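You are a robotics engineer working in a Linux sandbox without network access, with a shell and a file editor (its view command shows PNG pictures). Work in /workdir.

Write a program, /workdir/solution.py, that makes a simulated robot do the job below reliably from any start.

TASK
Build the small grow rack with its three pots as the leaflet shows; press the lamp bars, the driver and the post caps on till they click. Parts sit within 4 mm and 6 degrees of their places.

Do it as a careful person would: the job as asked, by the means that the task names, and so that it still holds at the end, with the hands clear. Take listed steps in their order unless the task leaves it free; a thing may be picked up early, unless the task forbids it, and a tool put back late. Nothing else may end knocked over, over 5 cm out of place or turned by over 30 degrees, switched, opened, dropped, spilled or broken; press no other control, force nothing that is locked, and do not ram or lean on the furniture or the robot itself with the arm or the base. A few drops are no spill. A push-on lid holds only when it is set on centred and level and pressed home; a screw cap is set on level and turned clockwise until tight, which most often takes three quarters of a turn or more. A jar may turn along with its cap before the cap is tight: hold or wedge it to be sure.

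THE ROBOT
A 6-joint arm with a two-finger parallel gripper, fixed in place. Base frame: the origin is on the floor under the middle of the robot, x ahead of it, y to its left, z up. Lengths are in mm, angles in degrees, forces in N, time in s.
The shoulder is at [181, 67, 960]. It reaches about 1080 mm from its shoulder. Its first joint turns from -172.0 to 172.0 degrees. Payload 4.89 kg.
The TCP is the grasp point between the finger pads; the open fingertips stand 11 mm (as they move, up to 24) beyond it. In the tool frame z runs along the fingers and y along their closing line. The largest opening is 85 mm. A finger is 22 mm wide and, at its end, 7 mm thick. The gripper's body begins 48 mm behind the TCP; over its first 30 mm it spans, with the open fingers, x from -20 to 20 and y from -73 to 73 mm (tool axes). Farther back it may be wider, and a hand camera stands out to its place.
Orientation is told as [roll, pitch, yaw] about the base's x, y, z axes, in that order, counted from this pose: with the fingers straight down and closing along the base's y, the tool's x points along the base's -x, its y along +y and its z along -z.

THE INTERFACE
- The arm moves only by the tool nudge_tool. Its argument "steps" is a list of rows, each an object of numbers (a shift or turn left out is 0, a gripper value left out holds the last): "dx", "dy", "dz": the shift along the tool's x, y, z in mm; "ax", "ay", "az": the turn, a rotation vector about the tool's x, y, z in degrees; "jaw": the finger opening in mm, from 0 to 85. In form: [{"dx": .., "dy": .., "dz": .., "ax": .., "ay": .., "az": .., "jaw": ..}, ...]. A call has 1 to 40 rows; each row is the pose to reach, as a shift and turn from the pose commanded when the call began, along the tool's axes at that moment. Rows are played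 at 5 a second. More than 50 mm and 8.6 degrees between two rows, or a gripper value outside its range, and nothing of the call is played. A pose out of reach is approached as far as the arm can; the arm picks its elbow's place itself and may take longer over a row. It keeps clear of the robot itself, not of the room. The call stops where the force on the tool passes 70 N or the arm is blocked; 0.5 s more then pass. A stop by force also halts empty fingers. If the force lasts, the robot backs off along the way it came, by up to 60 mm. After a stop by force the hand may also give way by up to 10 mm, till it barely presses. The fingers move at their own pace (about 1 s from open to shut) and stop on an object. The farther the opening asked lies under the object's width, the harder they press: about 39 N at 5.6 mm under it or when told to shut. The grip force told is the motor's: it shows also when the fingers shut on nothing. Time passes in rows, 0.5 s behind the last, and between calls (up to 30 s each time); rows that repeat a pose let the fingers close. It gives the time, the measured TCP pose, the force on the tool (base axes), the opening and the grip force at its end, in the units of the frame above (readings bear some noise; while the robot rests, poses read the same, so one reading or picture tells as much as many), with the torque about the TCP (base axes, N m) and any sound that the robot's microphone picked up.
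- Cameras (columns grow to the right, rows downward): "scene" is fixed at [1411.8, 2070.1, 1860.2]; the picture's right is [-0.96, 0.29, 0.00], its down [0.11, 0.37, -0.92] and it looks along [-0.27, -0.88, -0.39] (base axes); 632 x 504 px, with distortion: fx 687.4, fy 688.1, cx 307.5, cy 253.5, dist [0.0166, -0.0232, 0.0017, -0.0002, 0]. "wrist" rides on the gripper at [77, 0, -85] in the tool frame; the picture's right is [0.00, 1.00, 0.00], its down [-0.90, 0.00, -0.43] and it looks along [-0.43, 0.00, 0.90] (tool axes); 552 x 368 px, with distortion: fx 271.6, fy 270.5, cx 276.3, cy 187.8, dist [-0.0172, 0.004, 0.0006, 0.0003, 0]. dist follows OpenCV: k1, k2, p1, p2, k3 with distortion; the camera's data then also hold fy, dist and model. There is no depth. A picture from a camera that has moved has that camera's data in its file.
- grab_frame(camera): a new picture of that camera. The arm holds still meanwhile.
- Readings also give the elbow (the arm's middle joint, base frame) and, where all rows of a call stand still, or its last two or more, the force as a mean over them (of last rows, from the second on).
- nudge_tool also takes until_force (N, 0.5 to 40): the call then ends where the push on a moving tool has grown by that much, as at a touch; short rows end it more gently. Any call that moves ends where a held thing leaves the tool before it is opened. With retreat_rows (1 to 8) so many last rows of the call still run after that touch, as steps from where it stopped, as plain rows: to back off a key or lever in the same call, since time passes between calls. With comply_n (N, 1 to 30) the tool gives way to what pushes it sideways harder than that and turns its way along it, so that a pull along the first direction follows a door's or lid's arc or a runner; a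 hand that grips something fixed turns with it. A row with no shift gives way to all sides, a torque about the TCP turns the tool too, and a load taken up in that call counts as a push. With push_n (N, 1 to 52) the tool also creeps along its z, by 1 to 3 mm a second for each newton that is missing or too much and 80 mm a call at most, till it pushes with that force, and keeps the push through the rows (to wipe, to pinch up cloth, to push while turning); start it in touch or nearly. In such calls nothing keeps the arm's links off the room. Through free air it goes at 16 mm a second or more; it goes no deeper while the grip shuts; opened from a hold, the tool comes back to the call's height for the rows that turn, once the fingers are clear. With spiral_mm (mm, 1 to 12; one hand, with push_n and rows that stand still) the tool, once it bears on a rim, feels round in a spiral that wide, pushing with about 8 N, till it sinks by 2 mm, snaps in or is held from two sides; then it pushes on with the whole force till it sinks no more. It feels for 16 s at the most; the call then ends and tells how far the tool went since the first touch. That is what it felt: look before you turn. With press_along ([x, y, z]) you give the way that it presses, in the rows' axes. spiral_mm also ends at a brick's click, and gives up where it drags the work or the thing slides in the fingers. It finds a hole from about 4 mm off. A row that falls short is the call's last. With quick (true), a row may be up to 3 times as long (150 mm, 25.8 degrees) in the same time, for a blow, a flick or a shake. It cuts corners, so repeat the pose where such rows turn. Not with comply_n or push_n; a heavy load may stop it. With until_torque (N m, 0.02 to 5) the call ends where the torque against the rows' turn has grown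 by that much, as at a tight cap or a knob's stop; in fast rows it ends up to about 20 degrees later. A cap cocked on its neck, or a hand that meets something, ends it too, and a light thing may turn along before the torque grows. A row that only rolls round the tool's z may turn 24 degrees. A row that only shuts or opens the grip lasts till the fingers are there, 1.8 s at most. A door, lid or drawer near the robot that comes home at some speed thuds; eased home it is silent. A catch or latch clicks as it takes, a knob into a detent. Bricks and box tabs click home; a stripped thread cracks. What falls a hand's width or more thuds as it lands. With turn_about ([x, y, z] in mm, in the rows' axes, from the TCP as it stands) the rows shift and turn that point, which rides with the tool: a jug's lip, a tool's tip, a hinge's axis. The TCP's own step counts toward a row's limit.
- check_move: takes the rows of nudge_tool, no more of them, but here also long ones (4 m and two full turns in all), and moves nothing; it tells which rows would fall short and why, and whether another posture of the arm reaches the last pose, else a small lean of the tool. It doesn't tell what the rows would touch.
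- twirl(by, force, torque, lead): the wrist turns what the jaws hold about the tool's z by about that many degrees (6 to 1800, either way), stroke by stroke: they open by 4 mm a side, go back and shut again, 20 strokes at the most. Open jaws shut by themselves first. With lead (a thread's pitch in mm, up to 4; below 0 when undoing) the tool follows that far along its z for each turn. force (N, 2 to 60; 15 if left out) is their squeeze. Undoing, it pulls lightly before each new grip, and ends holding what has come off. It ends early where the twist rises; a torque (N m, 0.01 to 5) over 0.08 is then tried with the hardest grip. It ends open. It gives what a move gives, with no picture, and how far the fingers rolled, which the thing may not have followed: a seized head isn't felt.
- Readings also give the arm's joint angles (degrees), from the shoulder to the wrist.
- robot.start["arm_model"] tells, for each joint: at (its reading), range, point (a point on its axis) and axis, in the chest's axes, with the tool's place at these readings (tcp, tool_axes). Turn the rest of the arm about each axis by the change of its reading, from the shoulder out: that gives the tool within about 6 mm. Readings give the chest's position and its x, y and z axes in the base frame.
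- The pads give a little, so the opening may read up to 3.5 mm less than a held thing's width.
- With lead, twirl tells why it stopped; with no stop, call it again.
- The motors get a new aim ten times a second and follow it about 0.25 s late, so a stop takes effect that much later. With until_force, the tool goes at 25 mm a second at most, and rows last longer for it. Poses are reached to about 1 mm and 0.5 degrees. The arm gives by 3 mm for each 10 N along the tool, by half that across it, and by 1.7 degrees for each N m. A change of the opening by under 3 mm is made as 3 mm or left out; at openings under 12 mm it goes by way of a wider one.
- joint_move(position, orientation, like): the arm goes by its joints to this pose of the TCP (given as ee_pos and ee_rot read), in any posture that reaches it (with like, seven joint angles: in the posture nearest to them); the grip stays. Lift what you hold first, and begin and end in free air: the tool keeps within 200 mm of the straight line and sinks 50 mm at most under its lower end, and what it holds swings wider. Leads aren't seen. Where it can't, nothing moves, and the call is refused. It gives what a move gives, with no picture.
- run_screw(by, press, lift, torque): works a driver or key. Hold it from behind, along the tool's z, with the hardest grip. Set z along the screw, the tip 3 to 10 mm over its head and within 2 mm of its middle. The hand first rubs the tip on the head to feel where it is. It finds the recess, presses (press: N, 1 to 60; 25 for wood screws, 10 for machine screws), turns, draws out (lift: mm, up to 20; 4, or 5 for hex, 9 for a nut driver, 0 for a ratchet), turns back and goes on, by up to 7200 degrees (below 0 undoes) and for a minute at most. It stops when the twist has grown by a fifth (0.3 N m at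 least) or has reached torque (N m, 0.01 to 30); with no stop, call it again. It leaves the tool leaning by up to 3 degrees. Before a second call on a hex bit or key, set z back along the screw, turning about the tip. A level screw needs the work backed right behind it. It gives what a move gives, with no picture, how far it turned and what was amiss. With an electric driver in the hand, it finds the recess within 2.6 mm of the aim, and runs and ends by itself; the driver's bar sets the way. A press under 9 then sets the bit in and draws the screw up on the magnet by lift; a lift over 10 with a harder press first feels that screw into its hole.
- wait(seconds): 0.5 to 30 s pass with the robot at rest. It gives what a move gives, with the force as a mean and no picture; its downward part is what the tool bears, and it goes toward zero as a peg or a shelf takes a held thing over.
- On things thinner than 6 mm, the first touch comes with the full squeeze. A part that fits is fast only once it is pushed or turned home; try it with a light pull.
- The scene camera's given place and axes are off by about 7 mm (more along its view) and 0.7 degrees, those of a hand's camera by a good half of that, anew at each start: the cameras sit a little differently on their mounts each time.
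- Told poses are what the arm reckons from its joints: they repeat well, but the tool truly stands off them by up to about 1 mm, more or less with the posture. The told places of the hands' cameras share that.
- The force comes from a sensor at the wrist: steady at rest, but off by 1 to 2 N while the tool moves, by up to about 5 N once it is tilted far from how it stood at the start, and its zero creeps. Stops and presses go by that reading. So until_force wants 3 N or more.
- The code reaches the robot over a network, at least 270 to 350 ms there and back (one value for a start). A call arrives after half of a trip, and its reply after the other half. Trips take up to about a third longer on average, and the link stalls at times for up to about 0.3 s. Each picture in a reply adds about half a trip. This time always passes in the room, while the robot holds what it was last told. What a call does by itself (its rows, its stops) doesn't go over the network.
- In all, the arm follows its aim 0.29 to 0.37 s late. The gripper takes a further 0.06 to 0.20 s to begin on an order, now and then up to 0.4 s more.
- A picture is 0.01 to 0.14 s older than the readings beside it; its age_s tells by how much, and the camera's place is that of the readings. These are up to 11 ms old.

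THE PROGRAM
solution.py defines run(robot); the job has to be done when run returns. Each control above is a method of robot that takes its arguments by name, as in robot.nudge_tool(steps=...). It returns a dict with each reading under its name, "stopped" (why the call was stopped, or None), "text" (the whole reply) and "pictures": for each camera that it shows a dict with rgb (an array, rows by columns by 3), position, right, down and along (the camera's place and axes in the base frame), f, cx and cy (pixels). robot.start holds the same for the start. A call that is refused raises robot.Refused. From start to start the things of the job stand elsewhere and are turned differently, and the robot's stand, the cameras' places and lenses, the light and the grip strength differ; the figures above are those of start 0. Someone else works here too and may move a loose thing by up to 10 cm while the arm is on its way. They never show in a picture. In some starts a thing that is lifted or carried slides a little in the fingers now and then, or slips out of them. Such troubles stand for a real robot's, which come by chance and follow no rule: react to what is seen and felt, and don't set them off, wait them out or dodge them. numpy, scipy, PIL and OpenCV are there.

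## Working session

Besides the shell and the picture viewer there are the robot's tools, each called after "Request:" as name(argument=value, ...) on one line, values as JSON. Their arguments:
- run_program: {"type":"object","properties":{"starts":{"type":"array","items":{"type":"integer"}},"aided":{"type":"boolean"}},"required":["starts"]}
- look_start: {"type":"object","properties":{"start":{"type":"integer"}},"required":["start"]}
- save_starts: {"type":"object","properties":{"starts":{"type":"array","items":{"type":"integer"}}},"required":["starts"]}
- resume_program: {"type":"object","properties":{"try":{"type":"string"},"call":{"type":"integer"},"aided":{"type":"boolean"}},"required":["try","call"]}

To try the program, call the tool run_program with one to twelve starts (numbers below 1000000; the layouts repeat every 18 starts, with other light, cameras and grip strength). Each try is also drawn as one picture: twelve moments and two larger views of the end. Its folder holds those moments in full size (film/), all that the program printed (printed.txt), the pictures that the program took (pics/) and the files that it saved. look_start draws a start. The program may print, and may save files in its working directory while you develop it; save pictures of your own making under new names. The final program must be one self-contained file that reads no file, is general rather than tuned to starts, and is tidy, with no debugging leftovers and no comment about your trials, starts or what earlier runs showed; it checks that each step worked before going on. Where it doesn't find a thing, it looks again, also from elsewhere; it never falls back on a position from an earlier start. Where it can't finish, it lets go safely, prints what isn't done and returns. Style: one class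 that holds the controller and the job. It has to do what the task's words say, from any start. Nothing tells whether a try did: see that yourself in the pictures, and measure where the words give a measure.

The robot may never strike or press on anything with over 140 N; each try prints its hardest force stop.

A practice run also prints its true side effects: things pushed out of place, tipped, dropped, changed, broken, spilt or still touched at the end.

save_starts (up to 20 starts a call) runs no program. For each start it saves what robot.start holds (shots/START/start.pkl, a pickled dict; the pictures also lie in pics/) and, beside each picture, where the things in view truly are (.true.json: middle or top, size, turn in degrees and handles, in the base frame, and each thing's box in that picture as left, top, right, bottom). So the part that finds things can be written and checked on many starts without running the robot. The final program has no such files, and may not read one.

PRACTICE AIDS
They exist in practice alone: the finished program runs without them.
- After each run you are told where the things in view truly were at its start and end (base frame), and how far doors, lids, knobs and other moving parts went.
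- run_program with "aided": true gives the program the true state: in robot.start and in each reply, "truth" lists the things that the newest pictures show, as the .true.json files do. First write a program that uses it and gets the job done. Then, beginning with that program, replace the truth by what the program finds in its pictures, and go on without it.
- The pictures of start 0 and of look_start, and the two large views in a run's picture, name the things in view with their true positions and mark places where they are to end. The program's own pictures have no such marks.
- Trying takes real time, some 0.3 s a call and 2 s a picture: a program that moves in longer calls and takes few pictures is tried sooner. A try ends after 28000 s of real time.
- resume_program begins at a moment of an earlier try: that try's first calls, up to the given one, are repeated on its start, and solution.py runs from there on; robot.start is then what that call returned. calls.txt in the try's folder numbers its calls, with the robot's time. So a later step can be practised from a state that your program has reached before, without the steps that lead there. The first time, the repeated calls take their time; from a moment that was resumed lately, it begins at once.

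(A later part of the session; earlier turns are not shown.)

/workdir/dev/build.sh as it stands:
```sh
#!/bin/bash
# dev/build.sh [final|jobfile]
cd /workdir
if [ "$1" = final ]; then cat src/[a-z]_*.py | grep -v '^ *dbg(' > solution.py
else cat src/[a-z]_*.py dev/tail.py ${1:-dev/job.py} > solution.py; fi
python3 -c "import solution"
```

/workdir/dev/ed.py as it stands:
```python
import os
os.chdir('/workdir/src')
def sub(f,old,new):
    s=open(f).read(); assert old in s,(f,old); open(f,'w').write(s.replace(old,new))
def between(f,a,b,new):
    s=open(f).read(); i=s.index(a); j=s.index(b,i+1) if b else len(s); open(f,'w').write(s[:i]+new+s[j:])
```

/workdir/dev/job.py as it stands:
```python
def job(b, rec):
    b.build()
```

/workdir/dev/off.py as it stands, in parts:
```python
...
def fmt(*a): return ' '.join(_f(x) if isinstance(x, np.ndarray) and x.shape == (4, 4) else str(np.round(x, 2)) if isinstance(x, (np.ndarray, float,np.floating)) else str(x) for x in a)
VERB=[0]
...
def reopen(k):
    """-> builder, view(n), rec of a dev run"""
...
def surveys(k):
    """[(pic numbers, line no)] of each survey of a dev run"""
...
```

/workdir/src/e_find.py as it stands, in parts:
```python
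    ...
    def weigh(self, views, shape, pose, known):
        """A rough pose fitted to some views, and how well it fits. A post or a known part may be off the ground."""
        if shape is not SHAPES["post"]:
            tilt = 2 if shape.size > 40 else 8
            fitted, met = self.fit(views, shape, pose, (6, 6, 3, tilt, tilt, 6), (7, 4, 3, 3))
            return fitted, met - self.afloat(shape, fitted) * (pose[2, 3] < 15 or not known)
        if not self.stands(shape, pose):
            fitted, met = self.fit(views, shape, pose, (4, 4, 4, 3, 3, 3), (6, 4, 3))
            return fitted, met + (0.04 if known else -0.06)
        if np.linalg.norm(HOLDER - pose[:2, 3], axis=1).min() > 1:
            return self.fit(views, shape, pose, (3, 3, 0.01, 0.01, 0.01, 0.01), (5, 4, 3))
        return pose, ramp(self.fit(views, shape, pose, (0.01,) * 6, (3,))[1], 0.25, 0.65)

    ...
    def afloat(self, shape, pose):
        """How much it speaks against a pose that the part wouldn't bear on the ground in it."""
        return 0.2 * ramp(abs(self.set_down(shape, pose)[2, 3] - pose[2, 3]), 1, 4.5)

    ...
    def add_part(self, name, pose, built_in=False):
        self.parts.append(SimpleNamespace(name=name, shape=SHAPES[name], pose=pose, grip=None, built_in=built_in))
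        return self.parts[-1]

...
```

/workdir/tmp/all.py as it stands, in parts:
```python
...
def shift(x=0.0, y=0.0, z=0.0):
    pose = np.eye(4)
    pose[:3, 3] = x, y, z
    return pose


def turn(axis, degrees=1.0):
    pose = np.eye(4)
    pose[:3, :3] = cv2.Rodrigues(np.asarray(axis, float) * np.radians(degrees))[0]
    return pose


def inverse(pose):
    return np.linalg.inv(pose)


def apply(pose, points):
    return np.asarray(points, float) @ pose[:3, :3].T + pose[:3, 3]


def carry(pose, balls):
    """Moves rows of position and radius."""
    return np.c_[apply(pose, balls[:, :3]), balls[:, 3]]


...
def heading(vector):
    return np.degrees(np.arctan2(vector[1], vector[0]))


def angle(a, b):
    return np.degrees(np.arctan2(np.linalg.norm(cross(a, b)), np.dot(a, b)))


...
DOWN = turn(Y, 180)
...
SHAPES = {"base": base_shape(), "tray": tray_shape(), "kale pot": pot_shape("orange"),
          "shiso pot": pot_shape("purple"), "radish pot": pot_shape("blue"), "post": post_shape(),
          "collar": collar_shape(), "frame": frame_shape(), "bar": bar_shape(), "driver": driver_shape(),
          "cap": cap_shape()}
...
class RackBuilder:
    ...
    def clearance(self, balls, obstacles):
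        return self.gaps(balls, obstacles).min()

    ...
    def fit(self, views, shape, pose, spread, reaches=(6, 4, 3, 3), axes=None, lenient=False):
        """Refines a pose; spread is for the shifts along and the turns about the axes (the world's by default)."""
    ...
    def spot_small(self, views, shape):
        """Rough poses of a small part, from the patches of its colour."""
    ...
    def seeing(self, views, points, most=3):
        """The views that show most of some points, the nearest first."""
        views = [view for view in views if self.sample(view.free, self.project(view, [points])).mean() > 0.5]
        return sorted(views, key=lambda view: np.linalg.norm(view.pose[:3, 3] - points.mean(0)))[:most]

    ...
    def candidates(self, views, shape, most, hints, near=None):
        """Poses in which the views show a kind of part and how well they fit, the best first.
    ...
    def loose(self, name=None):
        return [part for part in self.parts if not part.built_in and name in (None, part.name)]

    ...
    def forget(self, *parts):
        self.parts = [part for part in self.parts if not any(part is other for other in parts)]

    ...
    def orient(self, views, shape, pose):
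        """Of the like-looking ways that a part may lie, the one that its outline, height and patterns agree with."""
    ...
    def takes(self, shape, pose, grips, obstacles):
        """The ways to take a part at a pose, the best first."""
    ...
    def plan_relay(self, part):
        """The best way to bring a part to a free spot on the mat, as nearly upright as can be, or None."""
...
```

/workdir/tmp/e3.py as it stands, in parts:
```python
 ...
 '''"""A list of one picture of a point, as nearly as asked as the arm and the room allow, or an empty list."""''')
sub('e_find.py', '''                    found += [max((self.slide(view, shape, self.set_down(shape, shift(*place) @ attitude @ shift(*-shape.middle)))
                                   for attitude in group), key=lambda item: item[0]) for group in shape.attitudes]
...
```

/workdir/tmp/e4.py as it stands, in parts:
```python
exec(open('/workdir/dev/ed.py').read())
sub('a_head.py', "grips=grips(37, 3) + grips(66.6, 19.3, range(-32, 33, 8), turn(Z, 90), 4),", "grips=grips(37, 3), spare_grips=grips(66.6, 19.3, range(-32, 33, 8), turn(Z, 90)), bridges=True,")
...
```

View /workdir/tmp/a.png

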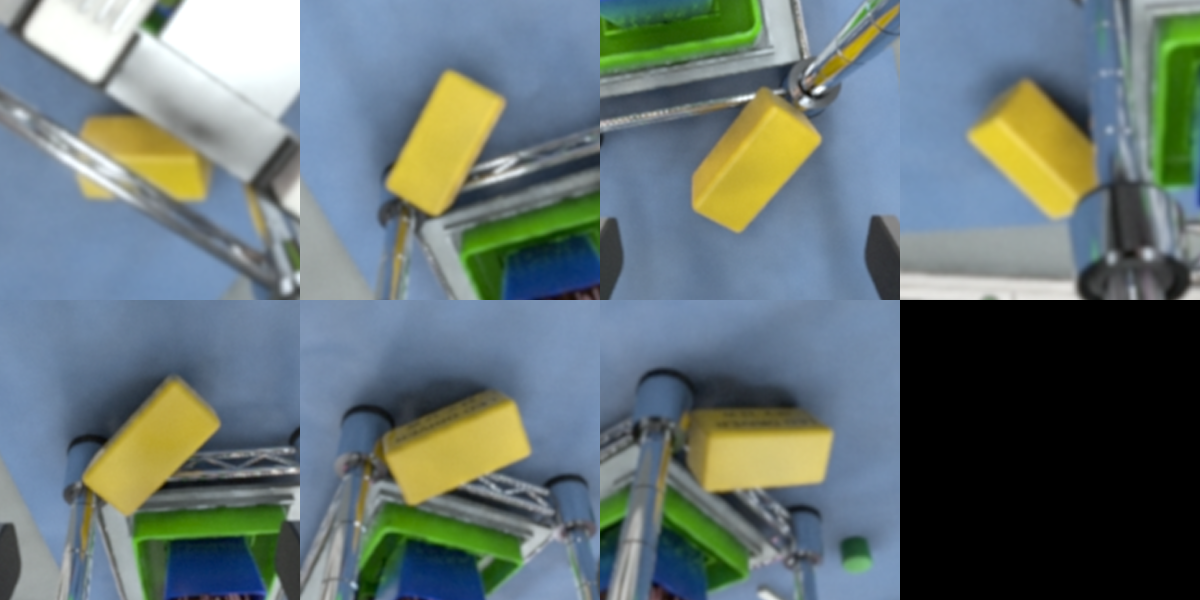

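```bash
cd /workdir; cat src/c_vision.py; cat dev/job_drop.py
```

```text
    # ---------------------------------------------------------------- pictures

    @staticmethod
    def camera_pose(picture):
        pose = shift(*picture["position"])
        pose[:3, :3] = Rotation.from_matrix(np.c_[picture["right"], picture["down"], picture["along"]]).as_matrix()
        return pose

    def snap(self):
        reply = self.call(self.robot.grab_frame, camera="wrist")
        return self.make_view(reply["pictures"]["wrist"], self.reading["width"])

    def make_view(self, picture, opening):
        """An undistorted wrist picture with its camera and a mask of what the fingers leave free."""
        lens = np.array([[picture["f"], 0, picture["cx"]], [0, picture.get("fy", picture["f"]), picture["cy"]],
                         [0, 0, 1]])
        size = picture["rgb"].shape[1::-1]
        maps = cv2.initUndistortRectifyMap(lens, np.array(picture.get("dist", [0] * 5), float), None, lens, size,
                                           cv2.CV_32FC1)
        rgb = cv2.remap(picture["rgb"].astype(np.float32), *maps, cv2.INTER_CUBIC, borderMode=cv2.BORDER_REPLICATE)
        view = SimpleNamespace(raw=cv2.GaussianBlur(rgb, (0, 0), 0.6), lens=lens, size=size,
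                               told=self.camera_pose(picture), opening=opening, news=None)
        self.develop(view)
        return view

    def develop(self, view):
        """Applies the present white balance and camera calibration to a view."""
        view.pose = self.world @ view.told @ self.mount_error
        view.tool = self.world @ view.told @ inverse(self.mount)
        view.rgb = np.clip(view.raw * self.gain, 0, 255 * self.gain.min()).astype(np.float32)
        view.hsv = cv2.cvtColor(view.rgb, cv2.COLOR_RGB2HSV)
        view.hsv[..., 0] = (view.hsv[..., 0] + 20) % 360 - 20
        view.colours = {}
        fingers = self.paint(view, view.tool, finger_solids(view.opening))
        view.free = 1 - cv2.dilate(fingers, np.ones((self.finger_margin,) * 2, np.uint8)).astype(np.float32)

    @staticmethod
    def project(view, points, camera=None):
        local = apply(inverse(view.pose if camera is None else camera), points)
        return (local[..., :2] / np.maximum(local[..., 2:], 5.0)) * view.lens[[0, 1], [0, 1]] + view.lens[:2, 2]

    @staticmethod
    def drop(view, pixels, z):
        """Where the rays of these pixels meet the level plane at height z."""
        flat = (np.asarray(pixels, float) - view.lens[:2, 2]) / view.lens[[0, 1], [0, 1]]
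        rays = np.concatenate([flat, np.ones_like(flat[..., :1])], -1) @ view.pose[:3, :3].T
        return view.pose[:3, 3] + rays * (z - view.pose[2, 3]) / np.minimum(rays[..., 2:], -1e-3)

    @staticmethod
    def sample(image, pixels):
        pixels = np.asarray(pixels, np.float32)
        return cv2.remap(image, pixels[..., 0], pixels[..., 1], cv2.INTER_LINEAR)

    def paint(self, view, pose, solids):
        """The silhouette of convex solids."""
        mask = np.zeros(view.size[::-1], np.uint8)
        for solid in solids:
            pixels = np.clip(self.project(view, apply(pose, solid)), -4000, 4000)
            cv2.fillConvexPoly(mask, cv2.convexHull(np.round(pixels * 8).astype(np.int32)), 1, shift=3)
        return mask

    def colour(self, view, name):
        """How well each pixel fits a colour, from 0 to 1. Chrome is whatever stands out from the ground round it."""
        if name in view.colours:
            return view.colours[name]
        fit = np.ones(view.size[::-1], np.float32)
        if name == "chrome":
            mat, value = self.colour(view, "mat"), view.hsv[..., 2].clip(0, 255)
            mat_round, value_round = (cv2.medianBlur(image.astype(np.uint8), 45) for image in (255 * mat, value))
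            contrast = ramp(abs(np.log((value + 12) / (value_round + 12.0))), 0.2, 0.4)
            contrast = cv2.morphologyEx(contrast.astype(np.float32), cv2.MORPH_CLOSE, np.ones((5, 5), np.uint8))
            fit *= (1 - mat) * np.maximum(mat_round / 255, contrast)
        for channel, limits in zip(cv2.split(view.hsv), COLOURS.get(name, ())):
            if limits:
                fit *= ramp(channel, *limits[:2]) * ramp(channel, *limits[:1:-1])
        return view.colours.setdefault(name, fit)

    # ---------------------------------------------------------------- fitting shapes to pictures

    @staticmethod
    def stands(shape, pose):
        """Whether this is an upright post, which mirrors its surroundings and so has no colour of its own."""
        return shape is SHAPES["post"] and pose[2, 2] > 0.9

    def outline(self, view, pose, shape):
        """Points on a shape's edges in its own frame, their normals in the picture, and their signs.

        The sign 2 marks the silhouette of the shape's colour; its normals point outwards. Of a lying post only a
        band along its top is seen, as its flanks mirror the ground.
        """
        solids = shape.solids
        if shape.colour == "chrome" and not self.stands(shape, pose):
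            solids = [solids[0] * [0.72, 0.72, 1] + 2.2 * pose[2, :3], *solids[1:]]
        pixels = [self.project(view, apply(pose, solid)).astype(np.float32) for solid in solids]
        hulls = [cv2.convexHull(p, returnPoints=False)[:, 0] for p in pixels]
        rows = []
        for i, (solid, p, a) in enumerate(zip(solids, pixels, hulls)):
            b = np.roll(a, -1)
            sides = p[b] - p[a]
            lengths = np.linalg.norm(sides, axis=1) + 1e-6
            ends = np.cumsum(lengths)
            count = int(np.clip(ends[-1] / 4, 6, 120))
            along = (np.arange(count) + 0.5) * ends[-1] / count
            k = np.searchsorted(ends, along)
            rest = ((ends[k] - along) / lengths[k])[:, None]
            points = solid[a[k]] * rest + solid[b[k]] * (1 - rest)
            normals = sides[k, ::-1] * [1, -1] / lengths[k, None]
            outside = self.project(view, apply(pose, points)) + normals
            keep = np.ones(count, bool)
            for j, other in enumerate(pixels):
                if j != i and (other.min(0) < p.max(0) + 2).all() and (other.max(0) > p.min(0) - 2).all():
                    keep &= [cv2.pointPolygonTest(other[hulls[j]], tuple(q), False) < 0 for q in outside]
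            rows.append(np.c_[points, normals, np.full(count, 0 if self.stands(shape, pose) else 2)][keep])
        edges = shape.edges + [rim for normal, rim in shape.lids if pose[2, :3] @ normal > 0.8]
        if edges:
            edges = np.vstack(edges)
            points = edges[:, :3]
            step = self.project(view, apply(pose, points + edges[:, 3:6])) - self.project(view, apply(pose, points))
            normals = step[:, ::-1] * [-1, 1] / (np.linalg.norm(step, axis=1, keepdims=True) + 1e-6)
            rows.append(np.c_[points, normals, edges[:, 6]])
        rows = np.vstack(rows)
        return rows[:, :3], rows[:, 3:5], rows[:, 5]

    def match_edges(self, view, pose, shape, reach, screens, lenient):
        """Seeks each visible edge point along its normal: points, normals, pixels found and weights."""
        points, normals, signs = self.outline(view, pose, shape)
        pixels = self.project(view, apply(pose, points))
        seen = self.sample(view.free, pixels[:, None] + normals[:, None] * [[-2], [2]]).min(1) > 0.9
        if shape.veil:
            seen &= ~self.hidden(points, apply(inverse(pose), view.pose[:3, 3]), shape.veil)
        if screens:
            seen &= ~self.hidden(apply(pose, points), view.pose[:3, 3], screens)
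        points, normals, signs, pixels = points[seen], normals[seen], signs[seen, None], pixels[seen]
        if not seen.any():
            return points, normals, pixels, np.zeros(0)
        steps = np.arange(-reach - 2, reach + 2.1, 0.5)
        lines = pixels[:, None] + normals[:, None] * steps[:, None]
        rgb = self.sample(view.rgb, lines)
        change = rgb[:, 3:-5] - rgb[:, 5:-3]
        slope = np.linalg.norm(change, axis=2)
        fit = self.sample(self.colour(view, shape.colour), lines)
        kind = np.where(signs == 2, np.clip(fit[:, :-8] - fit[:, 8:], 0.45 * lenient, 1), signs * change.sum(2) >= 0)
        peak = np.pad((slope[:, 1:-1] >= slope[:, :-2]) & (slope[:, 1:-1] >= slope[:, 2:]), ((0, 0), (1, 1)))
        strength = kind * peak * ramp(slope, 3, 30) ** 0.5 * (self.sample(view.free, lines)[:, 4:-4] > 0.9)
        best = np.argmax(strength * slope ** 0.3 / (1 + (steps[4:-4] / reach) ** 2), 1).clip(1, slope.shape[1] - 2)
        rows = np.arange(len(best))
        before, at, after = (slope[rows, best + k] for k in (-1, 0, 1))
        offset = steps[4 + best] + np.clip(0.25 * (after - before) / (2 * at - before - after + 1e-6), -0.5, 0.5)
        return points, normals, pixels + normals * offset[:, None], strength[rows, best]

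    def adjust(self, views, shape, model, spread, reaches, screens=None, lenient=False):
        """Fits the numbers of a model to the edges in the views; gives them and the share of edges met.

        model(numbers, view) gives the shape's pose and the camera's; spread is each number's prior deviation.
        screens are obstacles that may hide edges. If lenient, edges of the wrong colour count too.
        """
        spread = np.array(spread, float)
        numbers = np.zeros(len(spread))

        def misses(values, found):
            out = []
            for view, (points, normals, pixels, _) in zip(views, found):
                pose, camera = model(values * spread, view)
                points = apply(pose, points)
                closeness = np.minimum(1.0, np.linalg.norm(points - camera[:3, 3], axis=1) / 180)
                out.append(closeness * np.sum((self.project(view, points, camera) - pixels) * normals, 1))
            return np.concatenate(out)

        for reach in reaches:
            found = []
            for view in views:
                pose, camera = model(numbers * spread, view)
                found.append(self.match_edges(view, view.pose @ inverse(camera) @ pose, shape, reach, screens, lenient))
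            strength = np.concatenate([[]] + [f[3] for f in found])
            if strength.sum() < 3:
                return numbers * spread, 0.0
            miss = misses(numbers, found)
            slopes = np.array([misses(numbers + step, found) - miss for step in np.eye(len(spread)) * 0.01]).T * 100
            change = np.zeros(len(spread))
            for scale in np.geomspace(reach, max(0.5, reach / 5), 6):
                weight = strength / (1 + ((miss + slopes @ change) / scale) ** 2) / max(1.0, scale)
                change = -np.linalg.solve(slopes.T @ (slopes * weight[:, None]) + np.eye(len(spread)),
                                          slopes.T @ (weight * miss) + numbers)
            numbers += change
        met = ramp(strength, 0.1, 0.5) * ramp(abs(miss + slopes @ change), 2.0, 0.7)
        return numbers * spread, met.mean()

    def fit(self, views, shape, pose, spread, reaches=(6, 4, 3, 3), axes=None, lenient=False):
        """Refines a pose; spread is for the shifts along and the turns about the axes (the world's by default)."""
        pivot = np.eye(4) if axes is None else axes.copy()
        pivot[:3, 3] = apply(pose, shape.middle)
        rest = inverse(pivot) @ pose

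        def moved(numbers):
            return pivot @ shift(*numbers[:3]) @ turn(numbers[3:]) @ rest

        itself = [part for part in self.parts if part.shape is shape
                  and np.linalg.norm(apply(part.pose, shape.middle) - pivot[:3, 3]) < 15]
        in_the_open = axes is not None or shape is SHAPES["base"] and len(self.parts) == 1
        screens = None if in_the_open else self.obstacles(itself, [])
        numbers, met = self.adjust(views, shape, lambda n, view: (moved(n), view.pose), spread, reaches, screens,
                                   lenient or shape.colour == "chrome")
        return moved(numbers), met


DROP = {'post': 0.45, 'collar': 0.2, 'cap': 0.2, 'bar': 0.5, 'driver': 0.5, 'frame': 0.5, 'tray': 0.0, 'kale pot': 0.0, 'shiso pot': 0.0, 'radish pot': 0.0}
def job(b, rec):
    rng = np.random.default_rng(int(rec.start['pictures']['wrist']['rgb'].sum()) + SALT)
    travel, pick, state = b.travel, b.pick, dict(armed=False, step=None)
    def pick2(part, plan):
        pick(part, plan)
        state['armed'] = state['step'] != len(b.done) and plan.end[2, 3] > 4 and angle(plan.end[:3, 2], Z) < 5 and rng.random() < DROP[part.name]
        if plan.end[2, 3] > 4 and angle(plan.end[:3, 2], Z) < 5: state['step'] = len(b.done)
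    def travel2(goal):
        if not (b.held and state['armed']): return travel(goal)
        state['armed'] = False
        route = b.find_route(goal)
        if route is None: return travel(goal)
        poses, start = [], b.aim
        for stop in route:
            poses += b.between(start, stop, 30) + [stop]; start = stop
        k = min(int(rng.integers(1, 7)), len(poses) - 3)
        poses = poses[:k + 3]
        steps = [inverse(b.aim) @ pose for pose in poses]
        rows = [dict(zip(("dx", "dy", "dz", "ax", "ay", "az", "jaw"), map(float, (*s[:3, 3], *rotation_vector(s), 0 if i < k else b.held.width + 10)))) for i, s in enumerate(steps)]
        b.note(b.robot.nudge_tool(steps=rows)); b.commanded = inverse(b.world) @ b.tool; b.jaw = b.held.width + 10
        dbg('DROPPED', b.held.name, poses[k] @ b.held.grip)
        b.play([b.aim]); b.set_jaw(0)
        raise b.Failed(f'drop {b.held.name}')
    b.pick, b.travel = pick2, travel2
    b.build()
SALT = 1
```

```bash
cd /workdir; for f in $(grep -l "left the tool\|slipped out" runs/*/log.txt); do awk -v f=$(basename $(dirname $f)) '/^=====/{s=$2" "$3} /^PLAN/{p=$0} /^GRIP/{g=prev} /^  #.* t[0-9]/{ if ($0 ~ /left the tool/) {match(p,/\] \[[^\]]*\]/); print f, s, "from", substr(p,RSTART+2,RLENGTH-2), "|", $3, $4,$5,$6, $0 ~ /thud/ ? "thud":"", substr($0, index($0,"row"), 7)}; prev=$0} /^TROUBLE.*slipped out/{print f, s, "slipped", prev}' $f; done | cut -c1-170
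```

```text
011_start3 tray [456.2 from [455.7 3.4 -3.8|3.8 -1.0 98.9] | n25 [498.3 9.6 138.4|3.8  row 4: 
017_start12 driver [0.4 from [209.7 70.1 -0.6|-0.0 -0.0 90.0] | n24 [209.6 70.2 179.7|0.0  row 4: 
017_start12 driver [0.4 from [210.6 71.3 -0.5|-0.0 -0.0 89.0] | n24 [209.9 71.0 180.1|-0.1  row 4: 
020_start12 tray [0.0 from [385.2 -44.4 -0.4|-0.0 -0.0 90.0] | n34 [426.5 -44.3 294.7|-0.1 thud row 8: 
020_start12 shiso pot from [274.4 -189.7 -0.5|0.0 -0.0 88.9] | n19 [236.5 -163.3 118.0|-0.2  row 5: 
031_start38 shiso pot from [292.4 -115.4 0.1|-0.0 0.0 100.2] | n24 [292.3 -120.7 121.9|0.2  row 5: 
033_start57 frame [0.5 from [-428.7 -70.3 -0.7|0.0 0.0 148.1] | n31 [-425.6 -67.0 177.4|-0.1 thud row 8: 
033_start57 frame [0.5 from [-426.4 -64.2 -0.9|-0.0 0.0 148.2] | n31 [-426.5 -63.9 161.9|-0.1  row 6: 
033_start59 tray [0.0 from [467.0 -22.2 -4.4|1.0 -2.0 114.4] | n26 [504.7 -6.2 140.8|0.9  row 5: 
033_start60 tray [0.0 from [428.0 -17.8 -0.3|0.0 -0.0 87.8] | n24 [358.6 -5.4 132.9|-0.2  row 8: 
033_start61 collar [135.2 from [207.8 -59.2 0.0|-0.0 0.0 72.5] | n15 [228.5 -50.8 217.9|0.1 thud row 10:
033_start61 bar [1.0 from [0.7 -129.8 6.9|-0.0 0.0 180.0] | n40 [0.7 -153.4 174.6|-0.3  row 7: 
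033_start65 post [-134.7 from [-215.0 -130.0 -0.0|-0.0 0.0 90.0] | n7 [-215.4 -130.3 205.2|-0.1  row 7: 
033_start65 frame [0.2 from [-426.3 -48.6 -0.8|0.0 0.0 16.9] | n40 [-106.1 -25.0 255.6|0.2  row 34:
034_start65 bar [-0.3 from [-0.3 -129.9 7.1|-0.0 -0.0 180.0] | n4 [-0.4 -129.8 53.9|-0.2  row 4: 
035_start3 tray [0.0 from [455.7 3.3 -3.3|3.9 -1.1 98.9] | n5 [498.4 9.2 139.3|3.9  row 5: 
039_start2 collar [134.8 from [207.7 0.2 0.1|0.0 0.0 86.5] | n12 [207.2 0.2 151.0|-0.0  row 4: 
040_start84 driver [-0.2 from [210.0 69.7 0.4|0.0 0.0 90.0] | n25 [198.3 64.8 229.5|0.3 thud row 10:
040_start86 tray [0.0 from [457.5 14.0 -1.6|1.3 3.0 21.2] | n4 [473.7 -23.8 47.5|1.1  row 4: 
040_start95 tray [0.0 from [466.3 -19.2 -3.0|2.5 -1.5 114.3] | n27 [504.9 -3.0 141.0|2.4  row 5: 
```

```bash
cd /workdir; export OMP_NUM_THREADS=1 OPENBLAS_NUM_THREADS=1; cat > tmp/lean.py <<'E'
exec(open('/workdir/dev/off.py').read())
b,view,R=reopen('040_start84')
S=surveys('040_start84'); print(S)
sh=SHAPES['driver']
print('truth mid', apply(b.world,[589,-298,775]))
def lean(views,shape,pose,spins,reaches):
    middle=shift(*apply(pose,shape.middle))
    fits=[b.fit(views,shape,middle@spin@inverse(middle)@pose,(12,12,12,25,25,25),reaches) for spin in spins]
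    return sorted(fits,key=lambda f:-f[1])
spins=[turn(r,1) for r in Rotation.random(16,random_state=1).as_rotvec(degrees=True)]
for ns in (S[1],[554,556,558]):
    vs=[view(n) for n in ns]; b.forget(*b.loose('driver'))
    rough=b.spot_small(vs,sh)
    c=b.candidates(vs,sh,12,[])
    print('cands',[fmt(apply(p,sh.middle),m) for p,m in c[:4]])
    for reaches in ((20,12,8,5,3,3),(12,8,5,3,3)):
        t=time.time(); p=c[0][0]
        f=lean(b.seeing(vs,apply(p,sh.core),4),sh,p,spins,reaches)
        print(len(vs),reaches,round(time.time()-t,1),[round(m,2) for p,m in f]); 
        for p,m in f[:2]: print('   ',fmt(apply(p,sh.middle),p[:3,0],m))
E
python3 tmp/lean.py
```

```text
[[2, 4, 6, 8, 10, 12, 14, 16, 18, 25, 27, 29, 31, 33, 35], [418, 420, 422, 424, 426, 428, 430, 432, 434, 436, 438, 440, 442, 444, 446], [450, 452, 454, 456, 458, 460], [470, 472, 474, 476, 478, 480, 482, 484, 486, 488, 490, 492, 494, 496, 498], [502, 504, 506, 508, 510, 512], [522, 524, 526, 528, 530, 532], [542, 544, 546, 548, 550, 552]]
truth mid [164.50251076  27.69217866  26.69313465]
cands ['[162.28  24.64  32.21] 0.26', '[159.8   24.69  30.95] 0.25', '[166.15  26.2   18.69] 0.25', '[159.94  32.84  20.03] 0.18']
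15 (20, 12, 8, 5, 3, 3) 0.5 [np.float64(0.92), np.float64(0.92), np.float64(0.91), np.float64(0.86), np.float64(0.86), np.float64(0.86), np.float64(0.86), np.float64(0.86), np.float64(0.86), np.float64(0.85), np.float64(0.84), np.float64(0.61), np.float64(0.6), np.float64(0.59), np.float64(0.37), np.float64(0.31)]
    [164.76  26.77  26.92] [-0.63  0.73  0.28] 0.92
    [164.66  26.42  27.51] [-0.63  0.73  0.28] 0.92
15 (12, 8, 5, 3, 3) 0.4 [np.float64(0.92), np.float64(0.92), np.float64(0.86), np.float64(0.86), np.float64(0.85), np.float64(0.85), np.float64(0.84), np.float64(0.84), np.float64(0.84), np.float64(0.83), np.float64(0.64), np.float64(0.58), np.float64(0.57), np.float64(0.4), np.float64(0.31), np.float64(0.3)]
    [164.74  26.78  26.89] [-0.63  0.73  0.27] 0.92
    [164.66  26.42  27.5 ] [-0.63  0.73  0.28] 0.92
cands ['[170.34  19.09  32.62] 0.33', '[164.89  28.22  25.92] 0.31', '[159.37  29.6   17.94] 0.31', '[158.09  33.49  37.18] 0.2']
3 (20, 12, 8, 5, 3, 3) 0.4 [np.float64(0.93), np.float64(0.93), np.float64(0.91), np.float64(0.9), np.float64(0.9), np.float64(0.9), np.float64(0.9), np.float64(0.89), np.float64(0.56), np.float64(0.42), np.float64(0.42), np.float64(0.37), np.float64(0.37), np.float64(0.31), np.float64(0.28), np.float64(0.13)]
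    [164.45  26.59  27.01] [-0.62  0.73  0.3 ] 0.93
    [164.44  26.6   26.86] [ 0.62 -0.73 -0.3 ] 0.93
3 (12, 8, 5, 3, 3) 0.4 [np.float64(0.91), np.float64(0.9), np.float64(0.9), np.float64(0.89), np.float64(0.5), np.float64(0.4), np.float64(0.38), np.float64(0.35), np.float64(0.35), np.float64(0.34), np.float64(0.32), np.float64(0.29), np.float64(0.25), np.float64(0.23), np.float64(0.19), np.float64(0.14)]
    [164.62  26.48  27.33] [ 0.62 -0.72 -0.31] 0.91
    [164.61  26.51  27.28] [ 0.62 -0.72 -0.31] 0.9
```

```bash
cd /workdir; export OMP_NUM_THREADS=1 OPENBLAS_NUM_THREADS=1; cat > tmp/e.py <<'E'
exec(open('/workdir/dev/ed.py').read())
sub('e_find.py','''            return fitted, met - self.afloat(shape, fitted) * (pose[2, 3] < 15 or not known)
''','''            fits = [(fitted, met - self.afloat(shape, fitted) * (pose[2, 3] < 15 or not known))]
            if fits[0][1] < 0.7 and self.strictness < 1:
                fits += self.leanings(views, shape, pose)
            return max(fits, key=lambda item: item[1])
''')
sub('e_find.py','''    @staticmethod
    def rolled(''','''    def leanings(self, views, shape, pose):
        """Fits near a rough pose for a part that has come to lie on or against something, at any angle."""
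        middle, tilt = shift(*apply(pose, shape.middle)), min(40.0, 2400 / shape.size)
        obstacles, fits = self.obstacles(extra=[]), []
        for yaw in heading(pose[:3, 0]) + np.arange(0, 360, 45 if shape.area else 90):
            guess = middle @ shift(z=8) @ turn(apply(turn(Z, yaw), X), tilt) @ inverse(middle) @ pose
            fitted, met = self.fit(views, shape, guess, (12, 12, 12, 25, 25, 25), (20, 12, 8, 5, 3, 3))
            if -6 < self.clearance(carry(fitted, shape.skin), obstacles) < 4:
                fits.append((fitted, met - 0.15))
        return fits

    @staticmethod
    def rolled(''')
E
python3 tmp/e.py; cat > tmp/lean.py <<'E'
exec(open('/workdir/dev/off.py').read())
b,view,R=reopen('040_start84')
S=surveys('040_start84')
sh=SHAPES['driver']; b.strictness=0.94
for ns in (S[1][:6],S[1],[554,556,558]):
    vs=[view(n) for n in ns]; b.forget(*b.loose('driver')); t=time.time()
    c=b.candidates(vs,sh,12,[])
    print('cands',time.time()-t,[fmt(apply(p,sh.middle),m) for p,m in c[:4]])
vs=[view(n) for n in (554,556,558,560,562,564,566)]; b.forget(*b.loose('driver'))
part=b.add_part('driver',c[0][0]); VERB[0]=1
part.pose=b.orient(vs[:3],sh,part.pose); part.pose=b.orient(vs,sh,part.pose); print(fmt(part.pose))
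for t in b.takes(sh,part.pose,sh.grips+sh.spare_grips,b.obstacles([part])): print(fmt(t.cost,t.grip.width,t.grip.pose,t.start@t.grip.pose@DOWN,t.opening))
p=b.plan_relay(part); print(p and fmt(p.total,p.end))
E
python3 tmp/lean.py
```

```text
cands 0.38423824310302734 ['[163.71  29.72  23.92] 0.82', '[164.34  26.53  28.02] 0.74', '[164.31  26.63  27.89] 0.73']
cands 1.3741137981414795 ['[164.65  26.45  27.71] 0.83', '[164.62  26.45  27.68] 0.83', '[164.65  26.45  27.7 ] 0.82', '[164.63  26.46  27.72] 0.82']
cands 1.5647079944610596 ['[164.45  26.58  26.99] 0.78', '[164.47  26.58  27.01] 0.78', '[164.47  26.57  27.02] 0.78', '[164.46  26.57  26.98] 0.78']
ORIENT [155.7 17.0 32.2|-112.9 17.5 -49.5] 0.94 0.04 0.94 [158.7 26.8 14.6|-17.8 17.9 -49.4] 0.9 -0.33 0.84 [173.2 36.2 21.8|67.1 17.5 -49.5] 0.93 0.4 0.99 [170.5 26.2 40.0|162.2 17.9 -49.4] 0.9 0.01 0.89
ORIENT [173.2 36.3 22.2|67.8 17.1 -49.5] 0.76 0.59 0.85 [170.4 27.1 39.3|160.7 17.0 -49.2] 0.71 0.07 0.72 [155.6 17.1 32.3|-112.2 17.0 -49.5] 0.77 0.22 0.8 [158.4 26.9 14.0|-19.3 17.0 -49.2] 0.71 -0.5 0.63
[173.2 36.3 22.2|67.8 17.1 -49.5]
5.05 28 [-0.0 -18.5 14.0|90.0 0.0 180.0] [173.0 27.4 43.6|22.2 -17.1 130.5] 44
5.05 28 [0.0 18.5 14.0|90.0 0.0 -0.0] [173.0 27.4 43.6|22.2 -17.1 130.5] 44
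7.11 [238.8 29.6 22.1|-67.8 -17.1 130.5]
```

```bash
cd /workdir; dev/build.sh; sed -e "s/^DROP = .*/DROP = {'post': 0.0, 'collar': 0.25, 'cap': 0.3, 'bar': 0.6, 'driver': 0.9, 'frame': 0.0, 'tray': 0.0, 'kale pot': 0.3, 'shiso pot': 0.3, 'radish pot': 0.3}/" -e 's/rng.integers(1, 7)/rng.integers(4, 10)/' dev/job_drop.py > dev/job_drop2.py; grep -n "TROUBLE" runs/040_start86/log.txt; grep -n -B12 "can't be taken" runs/040_start86/log.txt | grep -v "  #" | cut -c1-250
```

```text
102:TROUBLE stopped in row 4: the held thing left the tool
593:TROUBLE the bar can't be taken
581-BASE [0.3 -0.2 -0.0|0.0 0.0 0.1] 0.86
582-CHECK frame [0.1 -0.5 145.5|-0.0 -0.0 179.9] [0.0 0.6 144.9|-0.0 -0.0 179.9] 0.83 [0.0 0.7 144.8|-0.3 -0.0 179.9] 0.83
583-===== bar [0.1 36.6 163.9|0.0 0.0 -0.1]
590-candidates [-0.0 -130.1 8.0|1.4 0.3 0.0] 0.94 [-0.4 -124.7 22.6|86.2 0.4 -0.0] 0.47
591-ORIENT [-0.0 -130.3 7.7|0.0 0.0 -0.0] 0.95 0.3 1.0 [-0.4 -124.7 22.6|86.0 0.3 -0.0] 0.67 0.49 0.54 [0.0 -130.5 23.6|-177.9 0.2 0.0] 0.92 -0.85 0.79 [-0.4 -140.7 23.7|-94.0 0.3 -0.0] 0.67 0.49 0.54
592-INSPECT bar [-0.0 -130.3 7.7|0.0 0.0 -0.0]
593:TROUBLE the bar can't be taken
```

Request:
run_program(starts=[84])

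```text
start 84: the program ran to its end; ended at 1239 s after 530 calls; force stops 0; side effects: none; picture: runs/041_start84/film.png
truly, at the start (base frame, mm): drip tray middle [382.0, -403.0, 758.0], turned -45.0 degrees; kale pot middle [535.0, -421.0, 780.0], turned 88.0 degrees; shiso pot middle [358.0, -222.0, 780.0], turned -46.0 degrees; radish pot middle [453.0, -332.0, 780.0], turned -132.0 degrees; chrome post middle [746.0, 81.0, 835.0], turned -135.0 degrees; tapered collar middle [390.0, -168.0, 758.0], turned 124.0 degrees; chrome post middle [792.0, 35.0, 835.0], turned -135.0 degrees; tapered collar middle [454.0, -225.0, 758.0], turned -135.0 degrees; chrome post middle [838.0, -11.0, 835.0], turned -135.0 degrees; tapered collar middle [496.0, -267.0, 758.0], turned -135.0 degrees; chrome post middle [884.0, -57.0, 835.0], turned -135.0 degrees; tapered collar middle [539.0, -322.0, 758.0], turned -64.0 degrees; lamp frame middle [906.0, 187.0, 760.0], turned 157.0 degrees; lamp bar middle [594.0, -71.0, 763.0], turned -135.0 degrees; lamp bar middle [555.0, -32.0, 763.0], turned -135.0 degrees; clip-on driver middle [587.0, -361.0, 762.0], turned -45.0 degrees
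truly, at the end (base frame, mm): drip tray middle [686.0, -163.0, 782.0], turned 45.0 degrees; kale pot middle [738.0, -111.0, 808.0], turned 45.0 degrees; shiso pot middle [686.0, -162.0, 808.0], turned 45.0 degrees; radish pot middle [635.0, -215.0, 808.0], turned -45.0 degrees; chrome post middle [737.0, -23.0, 841.0], turned -135.0 degrees; tapered collar middle [737.0, -23.0, 901.0], turned 126.0 degrees; chrome post middle [547.0, -214.0, 841.0], turned -135.0 degrees; chrome post middle [825.0, -111.0, 841.0], turned -135.0 degrees; tapered collar middle [546.0, -215.0, 901.0], turned -118.0 degrees; chrome post middle [634.0, -302.0, 841.0], turned -135.0 degrees; lamp frame middle [685.0, -162.0, 906.0], turned 45.0 degrees; lamp bar middle [711.0, -188.0, 920.0], turned 45.0 degrees; lamp bar middle [660.0, -137.0, 920.0], turned 45.0 degrees; clip-on driver middle [685.0, -162.0, 926.0], turned -135.0 degrees; post cap middle [634.0, -302.0, 926.0], turned -168.0 degrees; post cap middle [825.0, -111.0, 926.0], turned -1.0 degrees
Trying again: stopped in row 4: the held thing left the tool.
The rack is built.
```

```bash
cd /workdir; dev/build.sh dev/job_drop2.py; tail -30 solution.py | head -3
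```

```text
        open('log.txt', 'w').write('\n'.join(_LOG))
        _pk.dump(dict(views=rec.views, fits=_FITS, mount=b.mount, links=b.links, world=b.world, background=b.background), open('rec.pkl', 'wb'))
```

Request:
run_program(starts=[12,4,9,13,16,17])

```text
start 12: the program ran to its end; ended at 2015 s after 784 calls; force stops 0; side effects: none; picture: runs/042_start12/film.png
truly, at the start (base frame, mm): drip tray middle [382.0, -403.0, 758.0], turned -45.0 degrees; kale pot middle [535.0, -421.0, 780.0], turned 88.0 degrees; shiso pot middle [358.0, -222.0, 780.0], turned -46.0 degrees; radish pot middle [453.0, -332.0, 780.0], turned -132.0 degrees; chrome post middle [746.0, 81.0, 835.0], turned -135.0 degrees; tapered collar middle [390.0, -168.0, 758.0], turned 124.0 degrees; chrome post middle [792.0, 35.0, 835.0], turned -135.0 degrees; tapered collar middle [454.0, -225.0, 758.0], turned -135.0 degrees; chrome post middle [838.0, -11.0, 835.0], turned -135.0 degrees; tapered collar middle [496.0, -267.0, 758.0], turned -135.0 degrees; chrome post middle [884.0, -57.0, 835.0], turned -135.0 degrees; tapered collar middle [539.0, -322.0, 758.0], turned -64.0 degrees; lamp frame middle [906.0, 187.0, 760.0], turned 157.0 degrees; lamp bar middle [594.0, -71.0, 763.0], turned -135.0 degrees; lamp bar middle [555.0, -32.0, 763.0], turned -135.0 degrees; clip-on driver middle [587.0, -361.0, 762.0], turned -45.0 degrees
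truly, at the end (base frame, mm): drip tray middle [686.0, -163.0, 782.0], turned 45.0 degrees; kale pot middle [738.0, -112.0, 808.0], turned 134.0 degrees; shiso pot middle [685.0, -163.0, 808.0], turned 135.0 degrees; radish pot middle [634.0, -215.0, 808.0], turned -45.0 degrees; chrome post middle [737.0, -24.0, 841.0], turned -135.0 degrees; tapered collar middle [737.0, -24.0, 901.0], turned 112.0 degrees; chrome post middle [547.0, -214.0, 841.0], turned -135.0 degrees; chrome post middle [825.0, -111.0, 841.0], turned -135.0 degrees; tapered collar middle [547.0, -215.0, 901.0], turned -118.0 degrees; chrome post middle [634.0, -302.0, 841.0], turned -135.0 degrees; lamp frame middle [686.0, -163.0, 906.0], turned 45.0 degrees; lamp bar middle [711.0, -188.0, 920.0], turned 45.0 degrees; lamp bar middle [660.0, -137.0, 920.0], turned 45.0 degrees; clip-on driver middle [686.0, -163.0, 926.0], turned -135.0 degrees; post cap middle [634.0, -302.0, 926.0], turned -167.0 degrees; post cap middle [825.0, -111.0, 926.0], turned 132.0 degrees
Trying again: drop kale pot.
Trying again: drop shiso pot.
Trying again: stopped in row 7: the held thing left the tool.
Trying again: drop collar.
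Trying again: drop bar.
Trying again: drop driver.
The rack is built.

start 4: the program ran to its end; ended at 1705 s after 695 calls; force stops 0; side effects: none; picture: runs/042_start4/film.png
truly, at the start (base frame, mm): drip tray middle [464.0, -673.0, 758.0], turned 105.0 degrees; kale pot middle [587.0, -608.0, 780.0], turned -138.0 degrees; shiso pot middle [436.0, -470.0, 780.0], turned 40.0 degrees; radish pot middle [538.0, -547.0, 780.0], turned 106.0 degrees; chrome post middle [817.0, -131.0, 835.0], turned -135.0 degrees; tapered collar middle [482.0, -395.0, 758.0], turned -135.0 degrees; chrome post middle [863.0, -177.0, 835.0], turned -135.0 degrees; tapered collar middle [538.0, -433.0, 758.0], turned 55.0 degrees; chrome post middle [909.0, -223.0, 835.0], turned -135.0 degrees; tapered collar middle [567.0, -479.0, 758.0], turned -135.0 degrees; chrome post middle [955.0, -269.0, 835.0], turned -135.0 degrees; tapered collar middle [610.0, -522.0, 758.0], turned -135.0 degrees; lamp frame middle [1022.0, -22.0, 760.0], turned 134.0 degrees; lamp bar middle [665.0, -283.0, 763.0], turned -135.0 degrees; lamp bar middle [626.0, -244.0, 763.0], turned -135.0 degrees; clip-on driver middle [658.0, -573.0, 762.0], turned -45.0 degrees
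truly, at the end (base frame, mm): drip tray middle [758.0, -374.0, 782.0], turned -135.0 degrees; kale pot middle [809.0, -322.0, 808.0], turned -45.0 degrees; shiso pot middle [758.0, -373.0, 808.0], turned -45.0 degrees; radish pot middle [706.0, -426.0, 808.0], turned 45.0 degrees; chrome post middle [808.0, -235.0, 841.0], turned -135.0 degrees; tapered collar middle [808.0, -235.0, 901.0], turned -133.0 degrees; chrome post middle [617.0, -426.0, 841.0], turned -135.0 degrees; chrome post middle [896.0, -323.0, 841.0], turned -135.0 degrees; tapered collar middle [617.0, -426.0, 901.0], turned -121.0 degrees; chrome post middle [705.0, -514.0, 841.0], turned -135.0 degrees; lamp frame middle [756.0, -375.0, 906.0], turned 45.0 degrees; lamp bar middle [782.0, -400.0, 920.0], turned 45.0 degrees; lamp bar middle [731.0, -349.0, 920.0], turned -135.0 degrees; clip-on driver middle [756.0, -375.0, 926.0], turned -135.0 degrees; post cap middle [705.0, -514.0, 926.0], turned -110.0 degrees; post cap middle [896.0, -323.0, 926.0], turned 93.0 degrees
Trying again: the kale pot has been moved.
Trying again: drop kale pot.
Trying again: drop bar.
Trying again: drop bar.
Trying again: drop driver.
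The rack is built.

start 9: the program ran to its end; ended at 1829 s after 734 calls; force stops 0; side effects: none; picture: runs/042_start9/film.png
truly, at the start (base frame, mm): drip tray middle [477.0, -610.0, 758.0], turned -21.0 degrees; kale pot middle [638.0, -581.0, 780.0], turned -63.0 degrees; shiso pot middle [461.0, -397.0, 780.0], turned 23.0 degrees; radish pot middle [557.0, -491.0, 780.0], turned -112.0 degrees; chrome post middle [852.0, -95.0, 835.0], turned -135.0 degrees; tapered collar middle [494.0, -322.0, 758.0], turned -120.0 degrees; chrome post middle [898.0, -141.0, 835.0], turned -135.0 degrees; tapered collar middle [525.0, -366.0, 758.0], turned 92.0 degrees; chrome post middle [944.0, -187.0, 835.0], turned -135.0 degrees; tapered collar middle [602.0, -444.0, 758.0], turned -135.0 degrees; chrome post middle [990.0, -233.0, 835.0], turned -135.0 degrees; tapered collar middle [645.0, -486.0, 758.0], turned -135.0 degrees; lamp frame middle [1010.0, 3.0, 760.0], turned 114.0 degrees; lamp bar middle [700.0, -247.0, 763.0], turned -135.0 degrees; lamp bar middle [630.0, -231.0, 763.0], turned 35.0 degrees; clip-on driver middle [693.0, -537.0, 762.0], turned -45.0 degrees
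truly, at the end (base frame, mm): drip tray middle [791.0, -341.0, 782.0], turned 45.0 degrees; kale pot middle [843.0, -289.0, 808.0], turned -135.0 degrees; shiso pot middle [790.0, -342.0, 808.0], turned -135.0 degrees; radish pot middle [739.0, -393.0, 808.0], turned -45.0 degrees; chrome post middle [844.0, -200.0, 841.0], turned -135.0 degrees; tapered collar middle [844.0, -200.0, 901.0], turned -122.0 degrees; chrome post middle [653.0, -391.0, 841.0], turned -135.0 degrees; chrome post middle [931.0, -287.0, 841.0], turned -135.0 degrees; tapered collar middle [653.0, -391.0, 901.0], turned -134.0 degrees; chrome post middle [740.0, -479.0, 841.0], turned -165.0 degrees; lamp frame middle [792.0, -339.0, 906.0], turned -135.0 degrees; lamp bar middle [817.0, -365.0, 920.0], turned 45.0 degrees; lamp bar middle [766.0, -314.0, 920.0], turned 45.0 degrees; clip-on driver middle [792.0, -339.0, 926.0], turned -135.0 degrees; post cap middle [740.0, -479.0, 926.0], turned -59.0 degrees; post cap middle [931.0, -287.0, 926.0], turned 165.0 degrees
Trying again: drop kale pot.
Trying again: drop shiso pot.
Trying again: the collar isn't where it was seen.
Trying again: drop bar.
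Trying again: drop driver.
Trying again: drop cap.
Trying again: drop cap.
The rack is built.

start 13: the program ran to its end; ended at 1663 s after 648 calls; force stops 0; side effects: none; picture: runs/042_start13/film.png
truly, at the start (base frame, mm): drip tray middle [346.0, -580.0, 758.0], turned -45.0 degrees; kale pot middle [481.0, -573.0, 780.0], turned -138.0 degrees; shiso pot middle [354.0, -445.0, 780.0], turned -135.0 degrees; radish pot middle [417.0, -509.0, 780.0], turned -132.0 degrees; chrome post middle [711.0, -95.0, 835.0], turned -135.0 degrees; tapered collar middle [365.0, -342.0, 758.0], turned -124.0 degrees; chrome post middle [757.0, -141.0, 835.0], turned -135.0 degrees; tapered collar middle [465.0, -370.0, 758.0], turned -34.0 degrees; chrome post middle [803.0, -187.0, 835.0], turned -135.0 degrees; tapered collar middle [461.0, -444.0, 758.0], turned -135.0 degrees; chrome post middle [849.0, -233.0, 835.0], turned -135.0 degrees; tapered collar middle [503.0, -486.0, 758.0], turned -135.0 degrees; lamp frame middle [909.0, -52.0, 760.0], turned 148.0 degrees; lamp bar middle [559.0, -247.0, 763.0], turned -135.0 degrees; lamp bar middle [520.0, -209.0, 763.0], turned -135.0 degrees; clip-on driver middle [552.0, -537.0, 762.0], turned -45.0 degrees
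truly, at the end (base frame, mm): drip tray middle [650.0, -338.0, 782.0], turned 45.0 degrees; kale pot middle [701.0, -287.0, 808.0], turned -135.0 degrees; shiso pot middle [650.0, -338.0, 808.0], turned 135.0 degrees; radish pot middle [599.0, -390.0, 808.0], turned 134.0 degrees; chrome post middle [702.0, -200.0, 841.0], turned -135.0 degrees; tapered collar middle [702.0, -200.0, 901.0], turned -62.0 degrees; chrome post middle [511.0, -391.0, 841.0], turned -135.0 degrees; tapered collar middle [511.0, -391.0, 901.0], turned -53.0 degrees; chrome post middle [790.0, -288.0, 841.0], turned -136.0 degrees; chrome post middle [599.0, -479.0, 841.0], turned -136.0 degrees; lamp frame middle [650.0, -339.0, 906.0], turned 45.0 degrees; lamp bar middle [675.0, -365.0, 920.0], turned 45.0 degrees; lamp bar middle [453.0, -333.0, 756.0], turned -71.0 degrees; clip-on driver middle [553.0, -538.0, 762.0], turned -45.0 degrees; post cap middle [432.0, -343.0, 756.0], turned 116.0 degrees; post cap middle [747.0, -187.0, 756.0], turned -48.0 degrees
Trying again: drop kale pot.
Trying again: drop collar.
Trying again: drop collar.
Trying again: stopped in row 9: the held thing left the tool.
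Trying again: stopped in row 20: the held thing left the tool.
Trying again: the bar can't be taken.
Trying again: the bar can't be taken.
Trying again: the bar can't be taken.
Trying again: the bar can't be taken.
Stopped: the bar can't be taken. Not done: bar 2, driver, cap 1, cap 2, cap 3, cap 4.

start 16: the program ran to its end; ended at 1524 s after 621 calls; force stops 0; side effects: none; picture: runs/042_start16/film.png
truly, at the start (base frame, mm): drip tray middle [307.0, -642.0, 757.0], turned -162.0 degrees; kale pot middle [480.0, -542.0, 780.0], turned -136.0 degrees; shiso pot middle [318.0, -410.0, 780.0], turned -135.0 degrees; radish pot middle [382.0, -474.0, 780.0], turned -132.0 degrees; chrome post middle [675.0, -60.0, 835.0], turned -135.0 degrees; tapered collar middle [222.0, -402.0, 758.0], turned -111.0 degrees; chrome post middle [721.0, -106.0, 835.0], turned -135.0 degrees; tapered collar middle [364.0, -330.0, 758.0], turned -3.0 degrees; chrome post middle [767.0, -152.0, 835.0], turned -135.0 degrees; tapered collar middle [426.0, -409.0, 758.0], turned -135.0 degrees; chrome post middle [813.0, -198.0, 835.0], turned -135.0 degrees; tapered collar middle [468.0, -451.0, 758.0], turned -135.0 degrees; lamp frame middle [916.0, -37.0, 760.0], turned -42.0 degrees; lamp bar middle [523.0, -212.0, 763.0], turned -135.0 degrees; lamp bar middle [484.0, -173.0, 763.0], turned -135.0 degrees; clip-on driver middle [537.0, -499.0, 762.0], turned 132.0 degrees
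truly, at the end (base frame, mm): drip tray middle [614.0, -303.0, 782.0], turned -135.0 degrees; kale pot middle [664.0, -251.0, 808.0], turned -135.0 degrees; shiso pot middle [613.0, -303.0, 808.0], turned 45.0 degrees; radish pot middle [561.0, -354.0, 808.0], turned -45.0 degrees; chrome post middle [667.0, -165.0, 841.0], turned -135.0 degrees; tapered collar middle [666.0, -165.0, 901.0], turned -109.0 degrees; chrome post middle [476.0, -356.0, 841.0], turned -135.0 degrees; chrome post middle [754.0, -253.0, 841.0], turned -135.0 degrees; tapered collar middle [475.0, -356.0, 901.0], turned -146.0 degrees; chrome post middle [563.0, -444.0, 841.0], turned -135.0 degrees; lamp frame middle [614.0, -304.0, 906.0], turned -135.0 degrees; lamp bar middle [497.0, -186.0, 763.0], turned -135.0 degrees; lamp bar middle [482.0, -171.0, 763.0], turned -135.0 degrees; clip-on driver middle [537.0, -499.0, 762.0], turned 132.0 degrees; post cap middle [417.0, -325.0, 756.0], turned -135.0 degrees; post cap middle [616.0, -100.0, 756.0], turned 90.0 degrees
Trying again: drop shiso pot.
Trying again: drop collar.
Trying again: drop collar.
Trying again: drop bar.
Trying again: the bar can't be taken.
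Trying again: the bar can't be taken.
Trying again: the bar can't be taken.
Trying again: the bar can't be taken.
Trying again: the bar can't be taken.
Stopped: the bar can't be taken. Not done: bar 1, bar 2, driver, cap 1, cap 2, cap 3, cap 4.

start 17: the program ran to its end; ended at 720 s after 277 calls; force stops 0; side effects: none; picture: runs/042_start17/film.png
truly, at the start (base frame, mm): drip tray middle [344.0, -646.0, 758.0], turned 141.0 degrees; kale pot middle [470.0, -599.0, 780.0], turned 22.0 degrees; shiso pot middle [334.0, -407.0, 780.0], turned -140.0 degrees; radish pot middle [417.0, -509.0, 780.0], turned -132.0 degrees; chrome post middle [711.0, -96.0, 835.0], turned -135.0 degrees; tapered collar middle [376.0, -359.0, 758.0], turned -135.0 degrees; chrome post middle [757.0, -142.0, 835.0], turned -135.0 degrees; tapered collar middle [419.0, -402.0, 758.0], turned -135.0 degrees; chrome post middle [803.0, -188.0, 835.0], turned -135.0 degrees; tapered collar middle [291.0, -489.0, 758.0], turned 77.0 degrees; chrome post middle [848.0, -234.0, 835.0], turned -135.0 degrees; tapered collar middle [503.0, -487.0, 758.0], turned -135.0 degrees; lamp frame middle [859.0, -60.0, 760.0], turned -45.0 degrees; lamp bar middle [559.0, -248.0, 763.0], turned -135.0 degrees; lamp bar middle [448.0, -202.0, 748.0], turned -136.0 degrees; clip-on driver middle [568.0, -561.0, 762.0], turned 19.0 degrees
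truly, at the end (base frame, mm): drip tray middle [651.0, -339.0, 782.0], turned -135.0 degrees; kale pot middle [703.0, -287.0, 808.0], turned 45.0 degrees; shiso pot middle [356.0, -454.0, 780.0], turned 46.0 degrees; radish pot middle [417.0, -509.0, 780.0], turned -132.0 degrees; chrome post middle [711.0, -96.0, 835.0], turned -135.0 degrees; tapered collar middle [376.0, -359.0, 758.0], turned -135.0 degrees; chrome post middle [757.0, -142.0, 835.0], turned -135.0 degrees; tapered collar middle [419.0, -402.0, 758.0], turned -135.0 degrees; chrome post middle [803.0, -188.0, 835.0], turned -135.0 degrees; tapered collar middle [291.0, -489.0, 758.0], turned 77.0 degrees; chrome post middle [848.0, -234.0, 835.0], turned -135.0 degrees; tapered collar middle [503.0, -487.0, 758.0], turned -135.0 degrees; lamp frame middle [859.0, -60.0, 760.0], turned -45.0 degrees; lamp bar middle [559.0, -247.0, 763.0], turned -134.0 degrees; lamp bar middle [448.0, -202.0, 748.0], turned -136.0 degrees; clip-on driver middle [568.0, -561.0, 762.0], turned 19.0 degrees
Trying again: drop kale pot.
Trying again: stopped in row 4: the held thing left the tool.
Trying again: drop shiso pot.
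Trying again: the arm fell short of a pose.
Trying again: no place to look from.
Trying again: no place to look from.
Trying again: no place to look from.
Stopped: no place to look from. Not done: shiso pot, radish pot, post 1, post 2, post 3, post 4, collar 1, collar 2, collar 3, collar 4, frame, bar 1, bar 2, driver, cap 1, cap 2, cap 3, cap 4.
```

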